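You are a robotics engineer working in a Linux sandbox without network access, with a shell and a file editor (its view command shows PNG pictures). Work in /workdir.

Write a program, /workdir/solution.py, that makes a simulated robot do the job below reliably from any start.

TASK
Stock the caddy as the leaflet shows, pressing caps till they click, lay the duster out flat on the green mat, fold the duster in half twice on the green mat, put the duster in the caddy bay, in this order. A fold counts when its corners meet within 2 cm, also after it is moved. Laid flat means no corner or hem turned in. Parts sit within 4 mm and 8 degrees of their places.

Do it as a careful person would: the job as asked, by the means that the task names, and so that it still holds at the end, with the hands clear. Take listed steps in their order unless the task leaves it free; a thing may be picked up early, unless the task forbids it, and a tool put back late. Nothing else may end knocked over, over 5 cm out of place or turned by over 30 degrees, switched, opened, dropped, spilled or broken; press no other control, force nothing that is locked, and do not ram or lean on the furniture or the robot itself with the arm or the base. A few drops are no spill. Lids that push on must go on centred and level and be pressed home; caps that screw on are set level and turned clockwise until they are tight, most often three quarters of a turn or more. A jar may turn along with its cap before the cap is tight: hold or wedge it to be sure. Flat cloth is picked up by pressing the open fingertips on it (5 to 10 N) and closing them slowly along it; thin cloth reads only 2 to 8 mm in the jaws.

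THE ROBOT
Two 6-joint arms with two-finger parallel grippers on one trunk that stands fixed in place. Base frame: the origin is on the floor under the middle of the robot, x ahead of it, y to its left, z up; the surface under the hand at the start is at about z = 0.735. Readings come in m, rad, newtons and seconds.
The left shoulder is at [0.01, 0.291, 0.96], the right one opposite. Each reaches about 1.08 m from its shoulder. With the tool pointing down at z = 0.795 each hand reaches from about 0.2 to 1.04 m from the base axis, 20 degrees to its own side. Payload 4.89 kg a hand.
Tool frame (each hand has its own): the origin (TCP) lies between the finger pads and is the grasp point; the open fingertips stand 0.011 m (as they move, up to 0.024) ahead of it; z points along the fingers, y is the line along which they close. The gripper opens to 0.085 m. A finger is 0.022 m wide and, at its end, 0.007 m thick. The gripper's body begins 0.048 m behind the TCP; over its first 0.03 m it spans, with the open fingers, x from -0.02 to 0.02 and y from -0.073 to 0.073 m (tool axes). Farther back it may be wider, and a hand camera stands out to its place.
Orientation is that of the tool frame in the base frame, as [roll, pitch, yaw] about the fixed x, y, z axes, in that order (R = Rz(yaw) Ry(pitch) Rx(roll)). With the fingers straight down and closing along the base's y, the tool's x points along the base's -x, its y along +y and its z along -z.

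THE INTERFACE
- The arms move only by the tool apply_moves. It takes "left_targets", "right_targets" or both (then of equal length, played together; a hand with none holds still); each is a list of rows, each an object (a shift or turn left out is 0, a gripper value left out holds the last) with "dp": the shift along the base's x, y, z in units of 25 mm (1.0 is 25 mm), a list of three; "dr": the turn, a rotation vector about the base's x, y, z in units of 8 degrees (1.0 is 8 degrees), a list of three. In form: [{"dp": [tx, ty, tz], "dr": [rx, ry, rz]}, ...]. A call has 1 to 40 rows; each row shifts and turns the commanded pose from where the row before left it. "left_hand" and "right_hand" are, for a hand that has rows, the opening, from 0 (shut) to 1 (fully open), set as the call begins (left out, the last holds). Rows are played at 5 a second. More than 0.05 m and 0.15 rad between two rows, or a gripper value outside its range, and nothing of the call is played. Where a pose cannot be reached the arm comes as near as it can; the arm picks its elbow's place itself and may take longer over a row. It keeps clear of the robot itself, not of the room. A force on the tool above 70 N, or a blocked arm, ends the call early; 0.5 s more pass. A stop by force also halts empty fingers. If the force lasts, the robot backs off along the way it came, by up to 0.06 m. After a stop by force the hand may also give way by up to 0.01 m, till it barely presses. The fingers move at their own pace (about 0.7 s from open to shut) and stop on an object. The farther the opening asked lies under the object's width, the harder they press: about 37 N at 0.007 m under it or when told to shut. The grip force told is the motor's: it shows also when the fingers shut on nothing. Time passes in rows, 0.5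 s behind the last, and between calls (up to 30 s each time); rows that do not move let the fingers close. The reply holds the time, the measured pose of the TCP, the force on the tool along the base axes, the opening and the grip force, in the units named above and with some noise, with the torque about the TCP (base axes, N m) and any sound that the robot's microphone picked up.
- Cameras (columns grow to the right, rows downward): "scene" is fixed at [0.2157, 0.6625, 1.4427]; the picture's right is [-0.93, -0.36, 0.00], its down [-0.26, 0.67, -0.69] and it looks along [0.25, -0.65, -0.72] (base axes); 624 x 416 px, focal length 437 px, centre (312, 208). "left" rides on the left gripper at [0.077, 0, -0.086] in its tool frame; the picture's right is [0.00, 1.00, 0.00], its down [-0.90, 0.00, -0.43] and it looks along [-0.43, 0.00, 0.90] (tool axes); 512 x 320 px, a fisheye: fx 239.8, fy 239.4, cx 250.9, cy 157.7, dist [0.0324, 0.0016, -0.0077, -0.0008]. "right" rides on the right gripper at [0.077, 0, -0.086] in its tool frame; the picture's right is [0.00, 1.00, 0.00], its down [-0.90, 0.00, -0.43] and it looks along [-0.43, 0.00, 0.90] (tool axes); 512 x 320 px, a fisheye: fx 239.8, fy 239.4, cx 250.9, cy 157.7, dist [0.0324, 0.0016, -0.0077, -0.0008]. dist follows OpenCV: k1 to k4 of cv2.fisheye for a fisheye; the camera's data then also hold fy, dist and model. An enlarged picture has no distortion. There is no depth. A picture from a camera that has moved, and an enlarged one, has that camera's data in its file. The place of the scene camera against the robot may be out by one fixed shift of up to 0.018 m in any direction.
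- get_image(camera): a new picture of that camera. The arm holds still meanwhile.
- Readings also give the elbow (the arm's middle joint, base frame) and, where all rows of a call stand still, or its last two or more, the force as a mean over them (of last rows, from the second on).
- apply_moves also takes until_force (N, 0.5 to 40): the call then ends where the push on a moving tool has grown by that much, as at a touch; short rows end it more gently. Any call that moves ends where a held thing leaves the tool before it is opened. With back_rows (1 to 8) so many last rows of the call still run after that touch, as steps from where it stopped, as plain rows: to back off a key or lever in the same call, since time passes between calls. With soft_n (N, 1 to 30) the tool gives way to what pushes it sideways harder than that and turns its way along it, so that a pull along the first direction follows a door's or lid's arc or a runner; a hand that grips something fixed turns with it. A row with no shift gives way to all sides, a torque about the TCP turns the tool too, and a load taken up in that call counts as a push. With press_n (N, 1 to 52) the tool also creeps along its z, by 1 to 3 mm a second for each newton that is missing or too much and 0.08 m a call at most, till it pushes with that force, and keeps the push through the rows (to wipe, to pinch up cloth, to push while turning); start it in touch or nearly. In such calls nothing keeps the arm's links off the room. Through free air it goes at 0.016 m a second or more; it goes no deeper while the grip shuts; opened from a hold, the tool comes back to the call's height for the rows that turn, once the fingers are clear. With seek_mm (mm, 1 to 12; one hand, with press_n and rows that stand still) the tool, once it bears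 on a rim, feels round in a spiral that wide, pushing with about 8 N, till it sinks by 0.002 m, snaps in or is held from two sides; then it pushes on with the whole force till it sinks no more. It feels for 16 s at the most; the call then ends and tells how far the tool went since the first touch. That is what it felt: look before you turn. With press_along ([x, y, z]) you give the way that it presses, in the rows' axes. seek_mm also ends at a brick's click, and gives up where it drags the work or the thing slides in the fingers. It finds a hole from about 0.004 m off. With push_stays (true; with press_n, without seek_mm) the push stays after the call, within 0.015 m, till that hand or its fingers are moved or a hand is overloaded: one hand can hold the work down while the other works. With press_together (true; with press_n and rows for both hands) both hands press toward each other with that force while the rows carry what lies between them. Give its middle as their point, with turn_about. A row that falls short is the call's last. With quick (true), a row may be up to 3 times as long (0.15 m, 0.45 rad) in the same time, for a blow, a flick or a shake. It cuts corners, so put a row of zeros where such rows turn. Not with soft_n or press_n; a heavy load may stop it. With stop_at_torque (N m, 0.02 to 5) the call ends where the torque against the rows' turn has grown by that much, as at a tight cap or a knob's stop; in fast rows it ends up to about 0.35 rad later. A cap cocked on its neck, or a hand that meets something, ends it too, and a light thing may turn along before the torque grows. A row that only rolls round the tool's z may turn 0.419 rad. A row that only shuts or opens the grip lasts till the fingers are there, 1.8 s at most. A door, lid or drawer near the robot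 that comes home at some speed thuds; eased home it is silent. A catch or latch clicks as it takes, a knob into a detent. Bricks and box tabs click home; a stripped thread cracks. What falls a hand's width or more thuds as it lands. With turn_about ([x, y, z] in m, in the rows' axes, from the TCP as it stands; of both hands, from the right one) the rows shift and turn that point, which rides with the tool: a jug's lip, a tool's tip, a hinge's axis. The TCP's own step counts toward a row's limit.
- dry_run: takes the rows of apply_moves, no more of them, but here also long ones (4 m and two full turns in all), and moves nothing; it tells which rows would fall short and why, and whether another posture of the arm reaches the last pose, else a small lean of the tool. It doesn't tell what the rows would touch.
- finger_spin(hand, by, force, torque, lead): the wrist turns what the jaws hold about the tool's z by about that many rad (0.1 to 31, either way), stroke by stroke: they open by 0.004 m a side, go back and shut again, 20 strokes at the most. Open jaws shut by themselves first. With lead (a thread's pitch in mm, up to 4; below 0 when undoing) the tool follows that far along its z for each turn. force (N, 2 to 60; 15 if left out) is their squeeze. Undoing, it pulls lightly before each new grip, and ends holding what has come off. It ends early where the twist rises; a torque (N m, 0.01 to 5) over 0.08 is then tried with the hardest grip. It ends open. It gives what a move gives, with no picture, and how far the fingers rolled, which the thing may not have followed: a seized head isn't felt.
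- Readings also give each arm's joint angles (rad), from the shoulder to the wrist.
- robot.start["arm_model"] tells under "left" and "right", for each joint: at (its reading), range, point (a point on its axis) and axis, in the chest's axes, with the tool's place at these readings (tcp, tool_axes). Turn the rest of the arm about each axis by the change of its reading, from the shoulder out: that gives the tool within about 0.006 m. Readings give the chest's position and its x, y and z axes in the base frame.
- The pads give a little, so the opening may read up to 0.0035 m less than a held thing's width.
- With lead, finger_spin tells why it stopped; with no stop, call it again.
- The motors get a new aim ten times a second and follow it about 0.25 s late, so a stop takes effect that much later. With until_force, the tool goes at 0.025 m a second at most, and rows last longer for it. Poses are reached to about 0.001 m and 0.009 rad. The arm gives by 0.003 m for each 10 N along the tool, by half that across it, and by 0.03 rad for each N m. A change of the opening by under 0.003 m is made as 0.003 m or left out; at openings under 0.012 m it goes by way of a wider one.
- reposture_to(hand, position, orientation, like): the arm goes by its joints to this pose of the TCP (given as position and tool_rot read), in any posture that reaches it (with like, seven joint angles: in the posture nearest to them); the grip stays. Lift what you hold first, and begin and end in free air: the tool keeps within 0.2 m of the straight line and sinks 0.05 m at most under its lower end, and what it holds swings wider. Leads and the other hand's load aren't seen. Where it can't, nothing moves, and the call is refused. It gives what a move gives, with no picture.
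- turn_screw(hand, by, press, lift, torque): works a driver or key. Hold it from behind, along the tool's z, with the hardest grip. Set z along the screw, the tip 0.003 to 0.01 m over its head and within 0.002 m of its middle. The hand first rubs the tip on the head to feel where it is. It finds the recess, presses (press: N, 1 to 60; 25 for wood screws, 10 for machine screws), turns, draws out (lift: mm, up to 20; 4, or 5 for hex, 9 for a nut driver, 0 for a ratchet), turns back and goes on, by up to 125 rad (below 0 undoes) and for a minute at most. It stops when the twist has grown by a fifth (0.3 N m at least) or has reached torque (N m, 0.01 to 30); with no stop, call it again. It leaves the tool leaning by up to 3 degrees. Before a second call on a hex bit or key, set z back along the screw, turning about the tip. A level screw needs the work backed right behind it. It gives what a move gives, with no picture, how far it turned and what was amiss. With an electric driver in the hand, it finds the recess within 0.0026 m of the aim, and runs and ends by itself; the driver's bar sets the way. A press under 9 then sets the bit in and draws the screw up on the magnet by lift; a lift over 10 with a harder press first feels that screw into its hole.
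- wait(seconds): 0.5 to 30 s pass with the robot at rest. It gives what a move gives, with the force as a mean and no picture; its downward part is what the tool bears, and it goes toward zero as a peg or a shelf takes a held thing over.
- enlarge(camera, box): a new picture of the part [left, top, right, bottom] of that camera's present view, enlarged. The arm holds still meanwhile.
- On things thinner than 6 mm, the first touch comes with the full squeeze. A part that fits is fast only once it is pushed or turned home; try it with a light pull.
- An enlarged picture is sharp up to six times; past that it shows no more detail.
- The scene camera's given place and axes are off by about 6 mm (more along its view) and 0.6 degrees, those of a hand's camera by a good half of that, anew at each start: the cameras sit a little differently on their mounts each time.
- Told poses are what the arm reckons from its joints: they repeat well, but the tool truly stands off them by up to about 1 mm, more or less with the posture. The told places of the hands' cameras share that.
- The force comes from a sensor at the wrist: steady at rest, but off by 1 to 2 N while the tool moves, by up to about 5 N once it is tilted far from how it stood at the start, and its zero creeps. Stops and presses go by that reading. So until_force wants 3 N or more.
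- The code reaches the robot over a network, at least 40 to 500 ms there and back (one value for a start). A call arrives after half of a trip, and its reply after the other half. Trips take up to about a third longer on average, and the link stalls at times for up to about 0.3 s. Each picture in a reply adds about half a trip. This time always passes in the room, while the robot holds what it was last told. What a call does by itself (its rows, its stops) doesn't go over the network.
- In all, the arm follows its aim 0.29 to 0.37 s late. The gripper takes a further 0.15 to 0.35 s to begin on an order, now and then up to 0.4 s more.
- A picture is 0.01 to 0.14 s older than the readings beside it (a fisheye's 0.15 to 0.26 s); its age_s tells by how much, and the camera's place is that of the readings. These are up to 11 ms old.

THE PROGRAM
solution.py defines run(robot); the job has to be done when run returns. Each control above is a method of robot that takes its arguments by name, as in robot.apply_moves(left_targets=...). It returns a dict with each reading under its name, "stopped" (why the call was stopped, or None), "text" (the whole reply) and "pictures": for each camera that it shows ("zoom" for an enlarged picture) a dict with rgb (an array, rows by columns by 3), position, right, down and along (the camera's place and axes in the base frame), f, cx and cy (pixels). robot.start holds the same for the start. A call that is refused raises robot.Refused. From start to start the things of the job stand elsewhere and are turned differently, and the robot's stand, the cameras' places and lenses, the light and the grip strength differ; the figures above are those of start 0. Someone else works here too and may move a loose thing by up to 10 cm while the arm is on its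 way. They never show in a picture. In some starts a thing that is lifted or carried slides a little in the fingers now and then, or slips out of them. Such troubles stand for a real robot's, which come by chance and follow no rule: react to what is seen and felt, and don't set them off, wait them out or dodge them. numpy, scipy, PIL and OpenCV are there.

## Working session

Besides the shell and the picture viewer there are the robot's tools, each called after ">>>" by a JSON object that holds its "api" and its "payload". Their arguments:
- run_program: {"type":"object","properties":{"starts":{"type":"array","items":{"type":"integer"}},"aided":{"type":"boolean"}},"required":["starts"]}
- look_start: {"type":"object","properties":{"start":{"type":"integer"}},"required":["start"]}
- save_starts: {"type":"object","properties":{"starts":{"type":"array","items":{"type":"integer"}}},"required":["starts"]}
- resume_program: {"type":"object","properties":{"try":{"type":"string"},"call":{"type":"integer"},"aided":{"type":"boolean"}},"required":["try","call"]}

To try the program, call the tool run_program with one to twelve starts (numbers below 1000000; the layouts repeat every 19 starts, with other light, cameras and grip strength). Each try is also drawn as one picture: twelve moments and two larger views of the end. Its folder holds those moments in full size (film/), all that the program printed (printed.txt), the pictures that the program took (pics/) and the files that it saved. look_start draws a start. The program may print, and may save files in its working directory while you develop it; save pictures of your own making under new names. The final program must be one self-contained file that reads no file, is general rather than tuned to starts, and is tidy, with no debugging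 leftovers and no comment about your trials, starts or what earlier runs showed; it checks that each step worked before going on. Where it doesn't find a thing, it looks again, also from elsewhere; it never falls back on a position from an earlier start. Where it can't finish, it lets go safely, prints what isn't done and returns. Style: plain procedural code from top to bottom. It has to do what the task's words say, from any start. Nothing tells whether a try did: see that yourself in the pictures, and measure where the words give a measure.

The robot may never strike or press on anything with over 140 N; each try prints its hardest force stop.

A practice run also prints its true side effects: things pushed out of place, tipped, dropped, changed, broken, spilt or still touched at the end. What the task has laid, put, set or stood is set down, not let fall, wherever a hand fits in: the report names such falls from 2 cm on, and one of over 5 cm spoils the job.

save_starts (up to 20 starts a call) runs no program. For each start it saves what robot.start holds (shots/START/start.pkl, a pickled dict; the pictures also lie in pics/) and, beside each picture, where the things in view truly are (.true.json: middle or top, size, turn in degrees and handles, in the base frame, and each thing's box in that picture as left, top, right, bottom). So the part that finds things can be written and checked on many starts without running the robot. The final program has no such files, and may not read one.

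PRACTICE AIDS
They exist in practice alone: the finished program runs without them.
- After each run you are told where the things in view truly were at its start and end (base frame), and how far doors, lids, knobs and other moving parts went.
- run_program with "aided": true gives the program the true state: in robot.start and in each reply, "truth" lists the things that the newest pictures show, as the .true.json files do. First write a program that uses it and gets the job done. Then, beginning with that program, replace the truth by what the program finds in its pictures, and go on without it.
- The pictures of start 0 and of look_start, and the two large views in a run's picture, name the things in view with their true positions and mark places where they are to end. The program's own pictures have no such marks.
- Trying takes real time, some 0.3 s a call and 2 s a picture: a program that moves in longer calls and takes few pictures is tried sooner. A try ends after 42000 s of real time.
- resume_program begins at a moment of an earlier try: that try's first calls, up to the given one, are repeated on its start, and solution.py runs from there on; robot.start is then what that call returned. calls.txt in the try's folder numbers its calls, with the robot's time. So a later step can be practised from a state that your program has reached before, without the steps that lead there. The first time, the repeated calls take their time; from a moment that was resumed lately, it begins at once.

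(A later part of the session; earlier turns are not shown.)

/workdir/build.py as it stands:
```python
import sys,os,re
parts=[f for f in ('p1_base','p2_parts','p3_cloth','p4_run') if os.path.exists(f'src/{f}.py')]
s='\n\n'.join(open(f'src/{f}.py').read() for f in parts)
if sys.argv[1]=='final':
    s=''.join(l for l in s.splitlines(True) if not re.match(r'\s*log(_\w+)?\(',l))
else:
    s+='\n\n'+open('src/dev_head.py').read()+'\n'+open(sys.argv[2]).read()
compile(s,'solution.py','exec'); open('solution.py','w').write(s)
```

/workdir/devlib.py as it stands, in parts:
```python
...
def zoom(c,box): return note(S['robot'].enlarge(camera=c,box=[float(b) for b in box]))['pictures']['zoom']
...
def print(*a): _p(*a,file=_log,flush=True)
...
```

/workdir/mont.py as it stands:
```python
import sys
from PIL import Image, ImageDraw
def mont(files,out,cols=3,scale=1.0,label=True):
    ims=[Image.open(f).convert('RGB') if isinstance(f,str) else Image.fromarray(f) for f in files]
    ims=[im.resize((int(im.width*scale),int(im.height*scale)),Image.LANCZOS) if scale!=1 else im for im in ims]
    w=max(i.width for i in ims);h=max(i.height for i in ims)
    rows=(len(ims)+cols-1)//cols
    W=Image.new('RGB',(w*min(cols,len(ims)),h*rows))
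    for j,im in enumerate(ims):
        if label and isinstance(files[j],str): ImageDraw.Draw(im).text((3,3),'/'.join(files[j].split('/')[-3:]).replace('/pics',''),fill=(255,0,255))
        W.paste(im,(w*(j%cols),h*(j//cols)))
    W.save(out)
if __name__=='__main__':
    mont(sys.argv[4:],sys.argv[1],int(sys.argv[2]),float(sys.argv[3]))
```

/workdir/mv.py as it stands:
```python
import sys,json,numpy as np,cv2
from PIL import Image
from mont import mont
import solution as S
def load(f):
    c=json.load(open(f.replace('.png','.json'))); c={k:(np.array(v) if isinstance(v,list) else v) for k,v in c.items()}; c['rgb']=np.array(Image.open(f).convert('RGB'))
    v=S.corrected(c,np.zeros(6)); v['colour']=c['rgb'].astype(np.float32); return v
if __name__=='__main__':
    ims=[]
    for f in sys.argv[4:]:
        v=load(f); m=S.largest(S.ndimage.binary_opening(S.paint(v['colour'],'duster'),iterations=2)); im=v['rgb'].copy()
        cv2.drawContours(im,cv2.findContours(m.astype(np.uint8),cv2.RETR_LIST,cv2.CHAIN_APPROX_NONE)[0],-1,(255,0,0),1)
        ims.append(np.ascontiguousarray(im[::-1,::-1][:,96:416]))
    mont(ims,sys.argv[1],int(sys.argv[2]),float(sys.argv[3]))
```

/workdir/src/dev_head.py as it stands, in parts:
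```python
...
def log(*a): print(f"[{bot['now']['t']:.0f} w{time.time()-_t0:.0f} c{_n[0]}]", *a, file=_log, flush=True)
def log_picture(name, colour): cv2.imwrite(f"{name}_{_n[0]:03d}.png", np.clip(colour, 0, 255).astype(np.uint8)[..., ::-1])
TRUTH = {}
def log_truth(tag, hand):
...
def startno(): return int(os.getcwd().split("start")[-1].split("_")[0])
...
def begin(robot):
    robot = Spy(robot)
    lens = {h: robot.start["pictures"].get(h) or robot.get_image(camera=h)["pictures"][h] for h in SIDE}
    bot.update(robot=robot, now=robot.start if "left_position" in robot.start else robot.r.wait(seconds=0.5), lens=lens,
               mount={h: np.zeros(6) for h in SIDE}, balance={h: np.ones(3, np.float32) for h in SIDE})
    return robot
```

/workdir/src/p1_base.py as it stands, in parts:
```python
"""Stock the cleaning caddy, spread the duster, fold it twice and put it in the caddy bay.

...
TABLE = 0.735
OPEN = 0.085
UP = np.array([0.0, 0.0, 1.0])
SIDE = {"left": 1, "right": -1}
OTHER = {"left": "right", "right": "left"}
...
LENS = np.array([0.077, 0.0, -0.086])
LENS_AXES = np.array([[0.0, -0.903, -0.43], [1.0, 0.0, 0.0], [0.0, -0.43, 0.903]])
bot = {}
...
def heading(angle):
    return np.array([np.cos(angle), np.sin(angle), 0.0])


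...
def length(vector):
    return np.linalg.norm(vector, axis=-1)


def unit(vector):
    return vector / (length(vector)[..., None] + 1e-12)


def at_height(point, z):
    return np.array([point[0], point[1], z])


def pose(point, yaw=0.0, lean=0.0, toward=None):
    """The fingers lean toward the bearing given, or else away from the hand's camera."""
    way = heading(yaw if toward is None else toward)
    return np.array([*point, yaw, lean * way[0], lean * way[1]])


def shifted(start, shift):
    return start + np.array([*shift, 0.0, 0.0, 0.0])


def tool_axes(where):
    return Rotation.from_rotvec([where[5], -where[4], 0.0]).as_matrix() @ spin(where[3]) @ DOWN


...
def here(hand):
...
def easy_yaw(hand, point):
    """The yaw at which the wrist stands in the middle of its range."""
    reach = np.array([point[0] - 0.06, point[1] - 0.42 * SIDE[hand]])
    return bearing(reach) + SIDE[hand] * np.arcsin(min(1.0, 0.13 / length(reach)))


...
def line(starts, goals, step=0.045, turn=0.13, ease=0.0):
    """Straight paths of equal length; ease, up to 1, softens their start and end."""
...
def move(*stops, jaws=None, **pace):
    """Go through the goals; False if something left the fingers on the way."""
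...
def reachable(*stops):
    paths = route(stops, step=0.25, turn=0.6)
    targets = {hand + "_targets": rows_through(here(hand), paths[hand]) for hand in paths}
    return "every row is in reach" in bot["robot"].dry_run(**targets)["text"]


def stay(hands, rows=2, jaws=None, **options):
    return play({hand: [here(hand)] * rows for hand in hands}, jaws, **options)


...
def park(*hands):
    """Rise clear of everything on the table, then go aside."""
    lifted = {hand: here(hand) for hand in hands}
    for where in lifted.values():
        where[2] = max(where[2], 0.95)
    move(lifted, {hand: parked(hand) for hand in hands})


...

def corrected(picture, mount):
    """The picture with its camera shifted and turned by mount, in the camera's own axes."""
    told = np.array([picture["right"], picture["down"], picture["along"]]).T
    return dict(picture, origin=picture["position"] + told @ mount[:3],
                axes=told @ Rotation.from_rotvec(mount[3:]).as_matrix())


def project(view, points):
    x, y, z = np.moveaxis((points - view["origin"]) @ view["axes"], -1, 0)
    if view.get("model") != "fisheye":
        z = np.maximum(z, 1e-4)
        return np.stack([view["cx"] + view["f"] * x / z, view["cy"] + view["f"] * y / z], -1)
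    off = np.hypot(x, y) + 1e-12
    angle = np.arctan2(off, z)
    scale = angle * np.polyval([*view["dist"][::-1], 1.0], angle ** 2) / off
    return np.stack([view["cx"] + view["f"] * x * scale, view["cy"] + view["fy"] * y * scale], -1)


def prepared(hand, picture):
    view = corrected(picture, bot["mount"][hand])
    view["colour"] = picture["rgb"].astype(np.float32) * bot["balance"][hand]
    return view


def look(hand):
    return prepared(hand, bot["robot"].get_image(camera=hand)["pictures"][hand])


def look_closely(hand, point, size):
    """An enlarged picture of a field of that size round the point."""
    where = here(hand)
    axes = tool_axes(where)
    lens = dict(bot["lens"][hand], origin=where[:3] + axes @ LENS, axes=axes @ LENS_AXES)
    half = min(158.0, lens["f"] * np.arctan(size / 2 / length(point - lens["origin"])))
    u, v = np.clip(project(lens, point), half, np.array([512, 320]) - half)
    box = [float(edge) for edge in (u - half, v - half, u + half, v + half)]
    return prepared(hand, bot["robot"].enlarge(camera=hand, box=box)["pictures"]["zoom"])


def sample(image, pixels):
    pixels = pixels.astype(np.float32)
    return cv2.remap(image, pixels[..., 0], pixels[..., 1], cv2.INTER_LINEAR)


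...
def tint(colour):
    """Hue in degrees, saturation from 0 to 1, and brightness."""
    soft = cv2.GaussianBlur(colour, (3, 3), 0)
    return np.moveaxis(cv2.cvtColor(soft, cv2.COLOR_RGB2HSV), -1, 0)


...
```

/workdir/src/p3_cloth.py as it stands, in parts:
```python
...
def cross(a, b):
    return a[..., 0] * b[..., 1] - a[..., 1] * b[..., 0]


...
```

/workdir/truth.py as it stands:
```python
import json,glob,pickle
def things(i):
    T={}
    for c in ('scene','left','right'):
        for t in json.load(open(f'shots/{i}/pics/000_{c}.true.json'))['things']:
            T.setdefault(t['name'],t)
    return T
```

View /workdir/v/a.png

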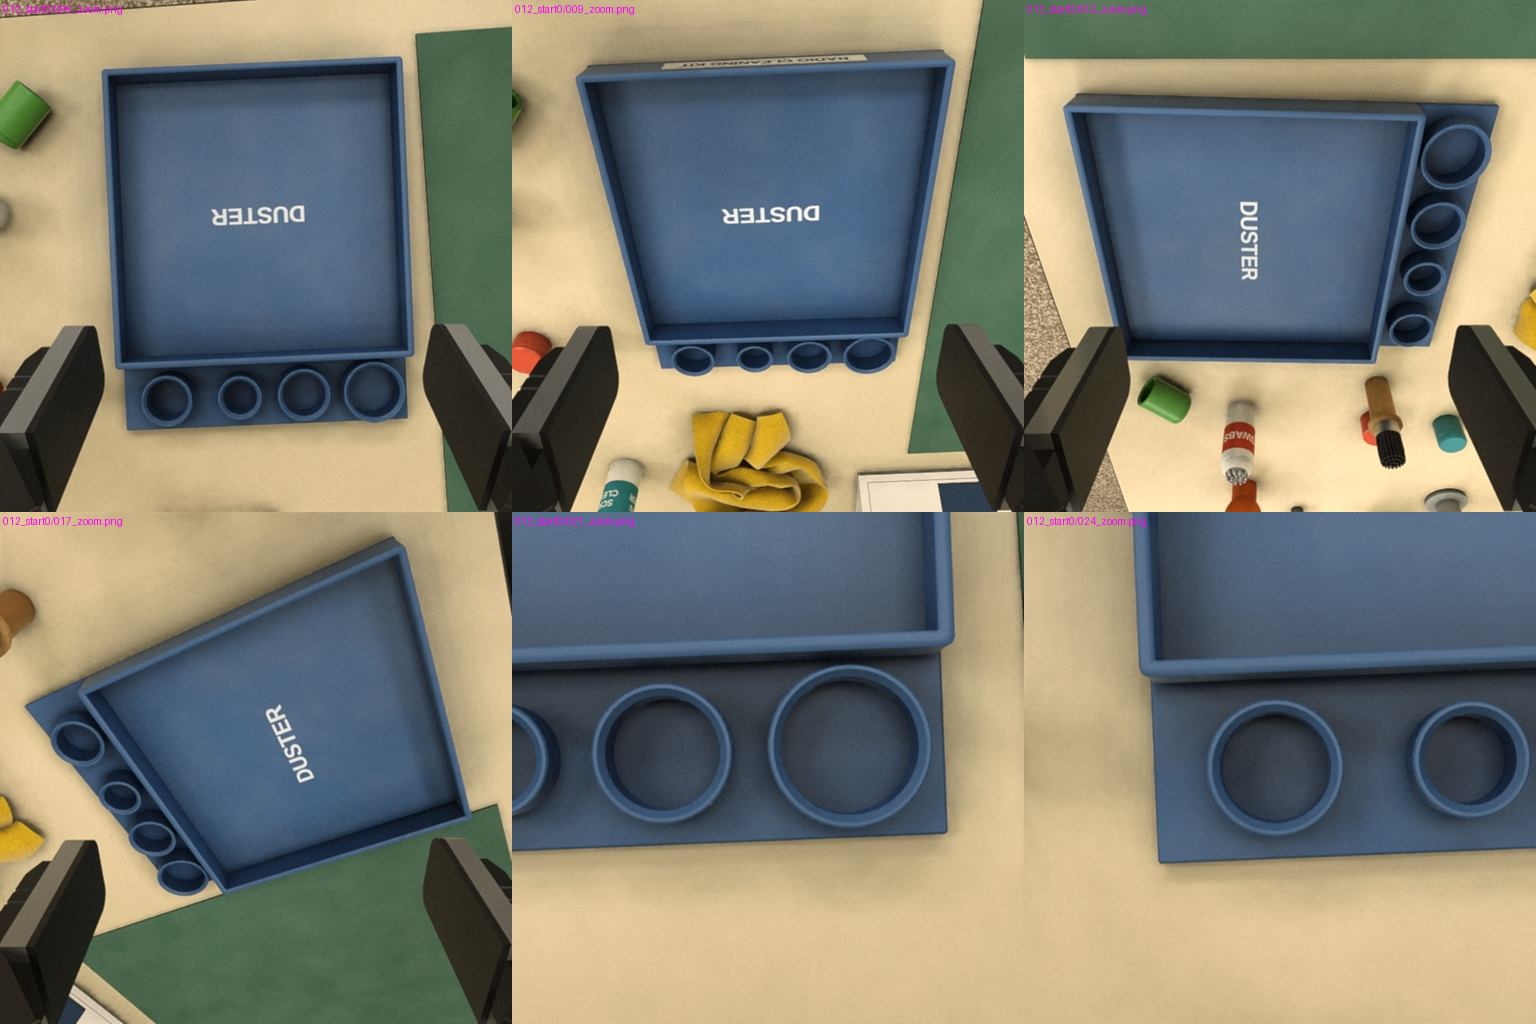

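View /workdir/v/b.png

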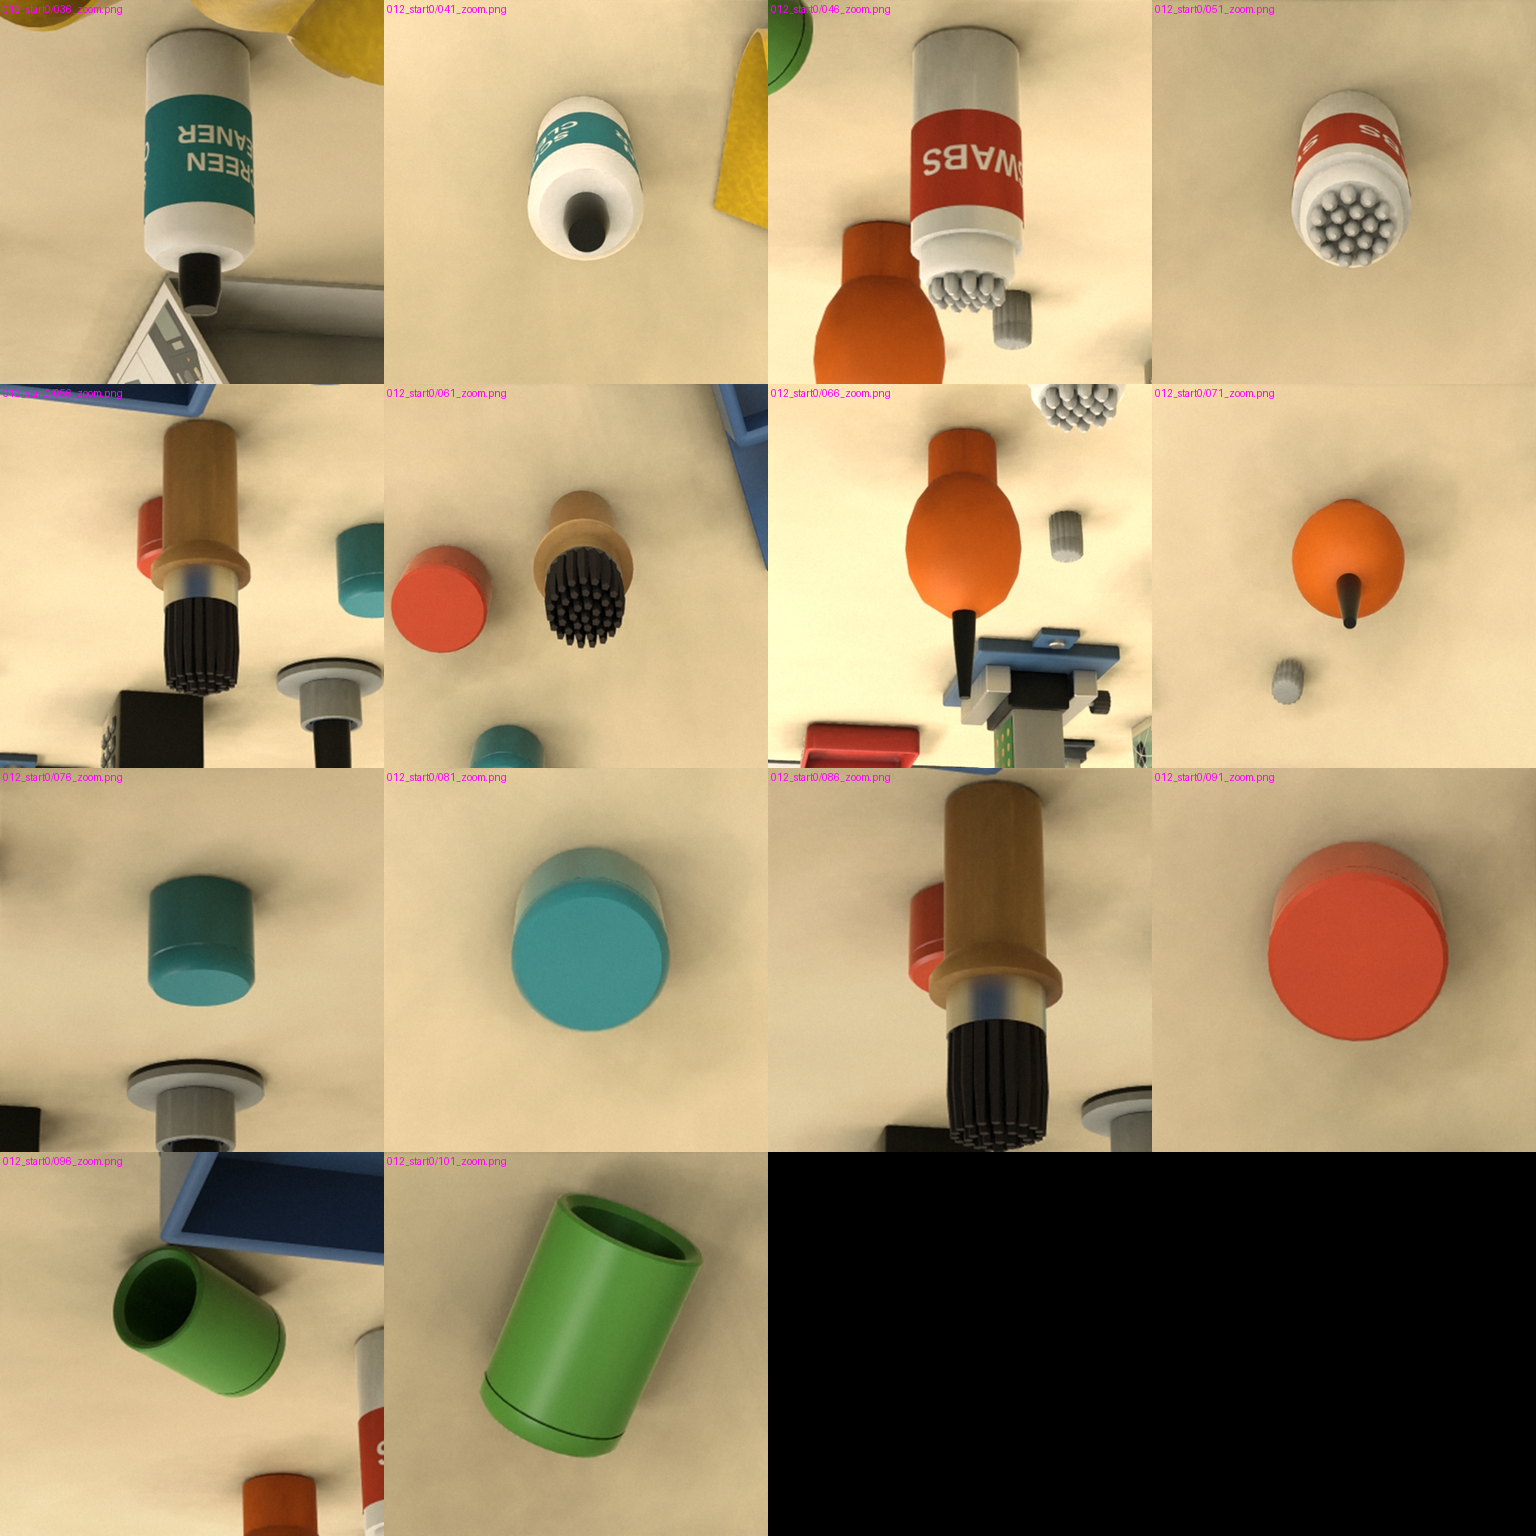

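```bash
cd /workdir && cat > prof.py <<'EOF'
import numpy as np,cv2,glob
from mv import load,S
from mont import mont
from truth import things
T=things(0)
F=sorted(glob.glob('runs/012_start0/pics/*zoom.png'))
ims=[]
for n,k in (("cleaner bottle",8),("swab tube",10),("dusting brush",12),("air blower",14),("bottle cap",16)):
    v=load(F[k]); c=np.array(T[n]['centre']); d=S.unit((c-v['origin'])*[1,1,0]); r=np.cross(d,[0,0,1.])
    s=7
    a=np.arange(-25,25,1/s)/1000; h=np.arange(112,-8,-1/s)/1000
    A,H=np.meshgrid(a,h); P=np.array([c[0],c[1],.735])+A[...,None]*r+H[...,None]*S.UP
    im=S.sample(v['rgb'],S.project(v,P)).copy()
    for z in range(0,111,5):
        y=int((112-z)*s); cv2.line(im,(0,y),(30 if z%10 else 350,y),(0,0,255),1)
        if z%10==0: cv2.putText(im,str(z),(2,y-2),0,.4,(0,0,255))
    for x in range(-20,21,10): cv2.line(im,((x+25)*s,0),((x+25)*s,840),(0,0,255),1)
    ims.append(im); print(n,np.degrees(np.arctan2(v['origin'][2]-c[2],S.length((c-v['origin'])[:2]))))
mont(ims,'v/a.png',5,1)
EOF
python3 prof.py
```

```text
cleaner bottle 23.921146815070728
swab tube 24.31780125335667
dusting brush 24.15517564204522
air blower 24.31360668133621
bottle cap 24.300883751408076
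```

View /workdir/v/a.png

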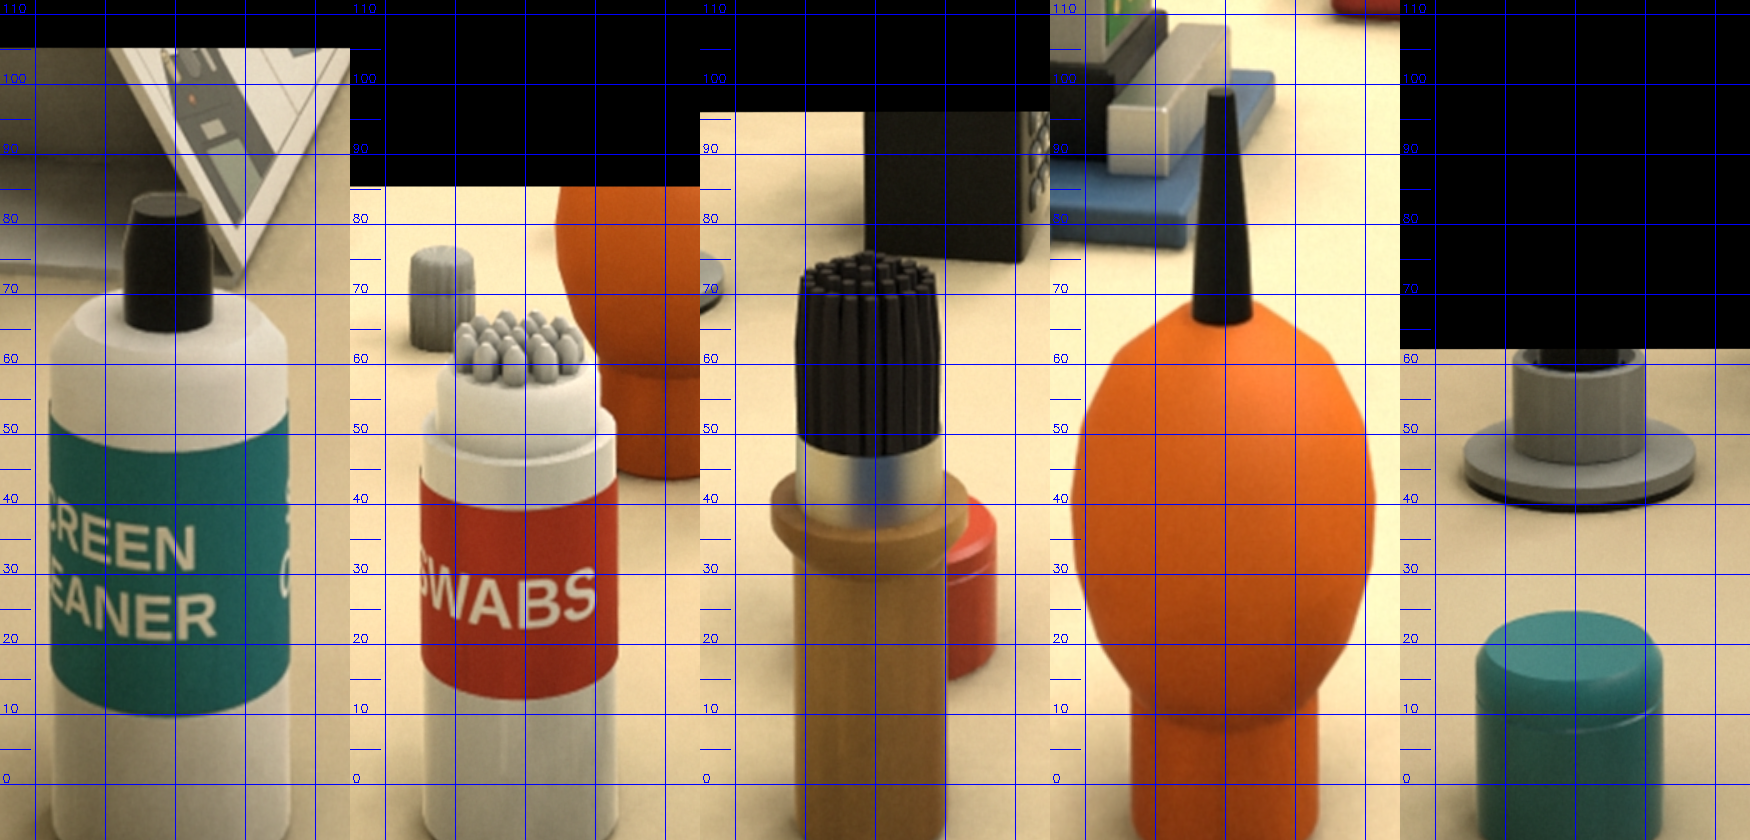

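```bash
cd /workdir
cat > colstat.py <<'EOF'
import numpy as np,cv2,glob,json
from PIL import Image
from mv import load,S
from truth import things
# table colour per picture in one run, and per start
F=sorted(glob.glob('runs/012_start0/pics/*zoom.png'))
for f in F[::2]:
    c=load(f)['colour']; h,s,b=S.tint(c); m=(h>25)&(h<55)&(s>.15)&(s<.5)&(b>120)&(b<250)
    t=np.median(c[m],0); print(np.round(t),np.round(t/t[1],3),end=' | ')
print()
for i in range(19):
    s=f'{i:2d}'
    for cam in ('left','right'):
        v=load(f'shots/{i}/pics/000_{cam}.png'); c=v['colour']; h,sa,b=S.tint(c); m=(sa<.5)&(b>140)&(b<250)
        t=np.median(c[m],0); s+=f' {cam} {np.round(t)} {np.round(t/t[1],2)} {m.mean():.2f}'
    print(s)
EOF
python3 colstat.py; python3 mont.py v/a.png 4 0.8 $(for i in 0 2 3 5 7 9 10 11 12 14 15 16; do echo shots/$i/pics/000_right.png; done)
```

```text
[204. 182. 139.] [1.121 1.    0.764] | [221. 198. 152.] [1.116 1.    0.768] | [216. 191. 146.] [1.131 1.    0.764] | [224. 198. 151.] [1.131 1.    0.763] | [209. 185. 142.] [1.13  1.    0.768] | [222. 198. 153.] [1.121 1.    0.773] | [234. 206. 158.] [1.136 1.    0.767] | [218. 192. 147.] [1.135 1.    0.766] | [208. 183. 141.] [1.137 1.    0.77 ] | [209. 184. 142.] [1.136 1.    0.772] | [216. 190. 146.] [1.137 1.    0.768] | 
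 0 left [220. 200. 159.] [1.1 1.  0.8] 0.46 right [224. 201. 157.] [1.11 1.   0.78] 0.60
 1 left [202. 178. 145.] [1.13 1.   0.81] 0.43 right [225. 203. 173.] [1.11 1.   0.85] 0.62
 2 left [221. 202. 167.] [1.09 1.   0.83] 0.46 right [212. 201. 169.] [1.05 1.   0.84] 0.27
 3 left [224. 215. 181.] [1.04 1.   0.84] 0.44 right [179. 175. 172.] [1.02 1.   0.98] 0.19
 4 left [220. 211. 177.] [1.04 1.   0.84] 0.42 right [189. 180. 157.] [1.05 1.   0.87] 0.62
 5 left [214. 192. 144.] [1.11 1.   0.75] 0.43 right [220. 203. 161.] [1.08 1.   0.79] 0.31
 6 left [209. 190. 156.] [1.1  1.   0.82] 0.56 right [199. 182. 146.] [1.09 1.   0.8 ] 0.58
 7 left [211. 194. 160.] [1.09 1.   0.82] 0.49 right [218. 211. 177.] [1.03 1.   0.84] 0.63
 8 left [201. 193. 160.] [1.04 1.   0.83] 0.53 right [205. 189. 149.] [1.08 1.   0.79] 0.68
 9 left [218. 205. 174.] [1.06 1.   0.85] 0.54 right [219. 198. 162.] [1.11 1.   0.82] 0.26
10 left [228. 209. 168.] [1.09 1.   0.8 ] 0.45 right [241. 226. 184.] [1.07 1.   0.81] 0.54
11 left [217. 208. 172.] [1.04 1.   0.83] 0.51 right [201. 180. 150.] [1.12 1.   0.83] 0.67
12 left [222. 199. 156.] [1.12 1.   0.78] 0.44 right [198. 185. 163.] [1.07 1.   0.88] 0.21
13 left [232. 218. 172.] [1.06 1.   0.79] 0.49 right [210. 193. 155.] [1.09 1.   0.8 ] 0.19
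14 left [125. 148. 152.] [0.84 1.   1.03] 0.26 right [235. 213. 173.] [1.1  1.   0.81] 0.60
15 left [218. 203. 167.] [1.07 1.   0.82] 0.46 right [235. 233. 196.] [1.01 1.   0.84] 0.55
16 left [213. 206. 170.] [1.03 1.   0.83] 0.51 right [224. 208. 170.] [1.08 1.   0.82] 0.66
17 left [229. 208. 170.] [1.1  1.   0.82] 0.49 right [216. 201. 165.] [1.07 1.   0.82] 0.65
18 left [216. 197. 153.] [1.1  1.   0.78] 0.40 right [232. 215. 169.] [1.08 1.   0.79] 0.45
```

View /workdir/v/a.png

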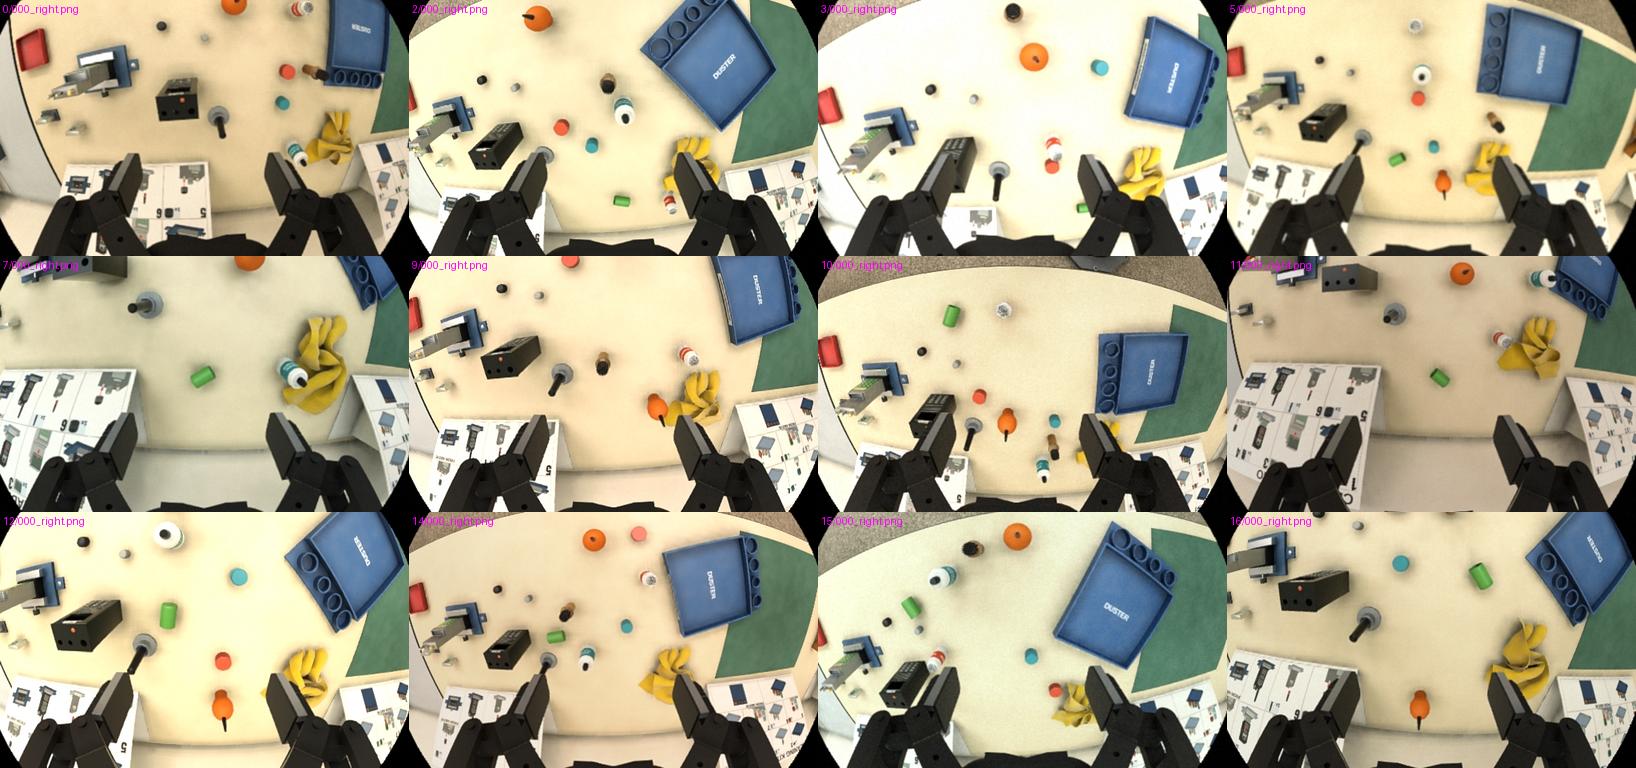

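```bash
cd /workdir && python3 - <<'EOF'
from truth import things
print([(things(i)['cleaning caddy']['foot_top_z'],things(i)['cleaning caddy']['tilt']) for i in range(19)])
s=open('src/p1_base.py').read()
a=s.index('def corrected('); b=s.index('def project(')
s=s[:a]+'''def corrected(view, mount):
    """The view with its camera shifted and turned by mount, in the tool's axes."""
    told = np.array([view["right"], view["down"], view["along"]]).T
    return dict(view, origin=view["position"] + view["tool"] @ mount[:3],
                axes=Rotation.from_rotvec(view["tool"] @ mount[3:]).as_matrix() @ told)


'''+s[b:]
a=s.index('def prepared('); b=s.index('def sample(')
s=s[:a]+'''def look(hand, point, size):
    """An enlarged picture of a field of that size round the point."""
    where = here(hand)
    axes = tool_axes(where)
    lens = dict(bot["lens"][hand], origin=where[:3] + axes @ LENS, axes=axes @ LENS_AXES)
    half = min(158.0, lens["f"] * np.arctan(size / 2 / length(point - lens["origin"])))
    u, v = np.clip(project(lens, point), half, np.array([512, 320]) - half)
    box = [float(edge) for edge in (u - half, v - half, u + half, v + half)]
    picture = bot["robot"].enlarge(camera=hand, box=box)["pictures"]["zoom"]
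    view = dict(picture, tool=axes, colour=picture["rgb"].astype(np.float32) * bot["balance"][hand])
    log_view(view)
    return corrected(view, bot["mount"][hand])


def viewpoint(point, distance, yaw=0.0, slant=0.0, toward=None):
    """The pose from which the camera sees the point clear of the fingers, at that slant from above."""
    where = pose([0.0, 0.0, 0.0], yaw, slant, toward)
    where[4:] -= 0.15 * heading(yaw)[:2]
    where[:3] = point - tool_axes(where) @ (LENS + distance * np.array([-np.sin(0.15), 0.0, np.cos(0.15)]))
    return where


def look_from(hand, point, distance, yaw=0.0, slant=0.0, toward=None, field=0.74):
    """Rise, go to that viewpoint and take a picture; field is its size as a share of the distance."""
    goal, start = viewpoint(point, distance, yaw, slant, toward), here(hand)
    move({hand: shifted(start, UP * max(0.0, min(goal[2], CLEAR) - start[2]))}, {hand: goal})
    stay([hand], 1)
    return look(hand, point, field * distance)


'''+s[b:]
s=s.replace('OPEN = 0.085\n','OPEN = 0.085\nCLEAR = 0.93\n')
open('src/p1_base.py','w').write(s)
s=open('src/p3_cloth.py').read().replace('look_closely','look'); open('src/p3_cloth.py','w').write(s)
s=open('src/dev_head.py').read()
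s=s.replace('TRUTH = {}','''TAG = [""]
def log_view(view):
    d = {k: v for k, v in view.items() if k not in ("rgb", "colour")}
    d["png"] = cv2.imencode(".png", view["rgb"])[1]; d["tag"] = TAG[0]; d["truth"] = dict(TRUTH); d["now"] = {k: v for k, v in bot["now"].items() if k.startswith(("left_", "right_"))}
    d["mount"] = dict(bot["mount"]); d["balance"] = dict(bot["balance"])
    os.makedirs("views", exist_ok=True); pickle.dump(d, open(f"views/{_n[0]:03d}.pkl", "wb"))
TRUTH = {}''')
open('src/dev_head.py','w').write(s)
EOF
cat > src/m_data.py <<'EOF'
def run(robot):
    robot = begin(robot); robot.get_image(camera="scene")
    try:
        park("left", "right")
        TAG[0] = "wide"; look_from("right", np.array([0.48, -0.05, TABLE]), 0.55, 0.3, 0.15, field=1.5)
        c = np.array(TRUTH["cleaning caddy"]["centre"])
        for hand in ("right", "left"):
            TAG[0] = "cal " + hand
            e = easy_yaw(hand, c)
            for d, dy, slant, field in ((0.46, 0.0, 0.1, 0.76), (0.30, -1.4, 0.35, 1.3), (0.30, 0.0, 0.35, 1.3), (0.30, 1.4, 0.35, 1.3)):
                look_from(hand, c, d, e + dy, slant, field=field)
            park(hand)
        TAG[0] = "survey"
        for x, y, yaw, slant in ((0.38, -0.16, 1.2, 0.45), (0.72, -0.16, 0.6, 0.5), (0.72, -0.46, 0.0, 0.5), (0.38, -0.46, -0.9, 0.45)):
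            look_from("right", np.array([x, y, 0.76]), 0.52, yaw, slant)
        for k, n in enumerate(("cleaner bottle", "swab tube", "dusting brush", "air blower", "bottle cap", "tube cap", "brush cap")):
            t = np.array(TRUTH[n]["centre"]); top = TRUTH[n]["foot_top_z"][1]
            e = easy_yaw("right", t)
            if k % 3 == startno() % 3:
                TAG[0] = "over " + n; look_from("right", at_height(t, TABLE), 0.34, e)
            if n == "brush cap":
                TAG[0] = "end " + n; a = np.radians(TRUTH[n]["yaw"])
                for w in (a, a + np.pi):
                    g = viewpoint(t, 0.33, e, 0.6, w)
                    if reachable({"right": g}): look_from("right", t, 0.33, e, 0.6, w, 0.35)
            TAG[0] = "hover " + n
            g = pose([t[0], t[1], 0.90], e + (k % 3 - 1) * 0.8)
            move({"right": g}); stay(["right"], 1); look("right", t, 0.13)
    except Exception:
        log(traceback.format_exc()[-400:])
EOF
python3 build.py dev src/m_data.py
```

```text
[([0.735, 0.761], 0), ([0.735, 0.761], 0), ([0.735, 0.763], 0), ([0.735, 0.764], 1), ([0.735, 0.764], 1), ([0.735, 0.763], 1), ([0.735, 0.763], 0), ([0.735, 0.763], 1), ([0.735, 0.764], 1), ([0.735, 0.764], 1), ([0.735, 0.763], 1), ([0.735, 0.763], 1), ([0.735, 0.763], 0), ([0.735, 0.763], 1), ([0.735, 0.764], 1), ([0.735, 0.763], 1), ([0.735, 0.763], 0), ([0.735, 0.763], 1), ([0.735, 0.761], 0)]
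```

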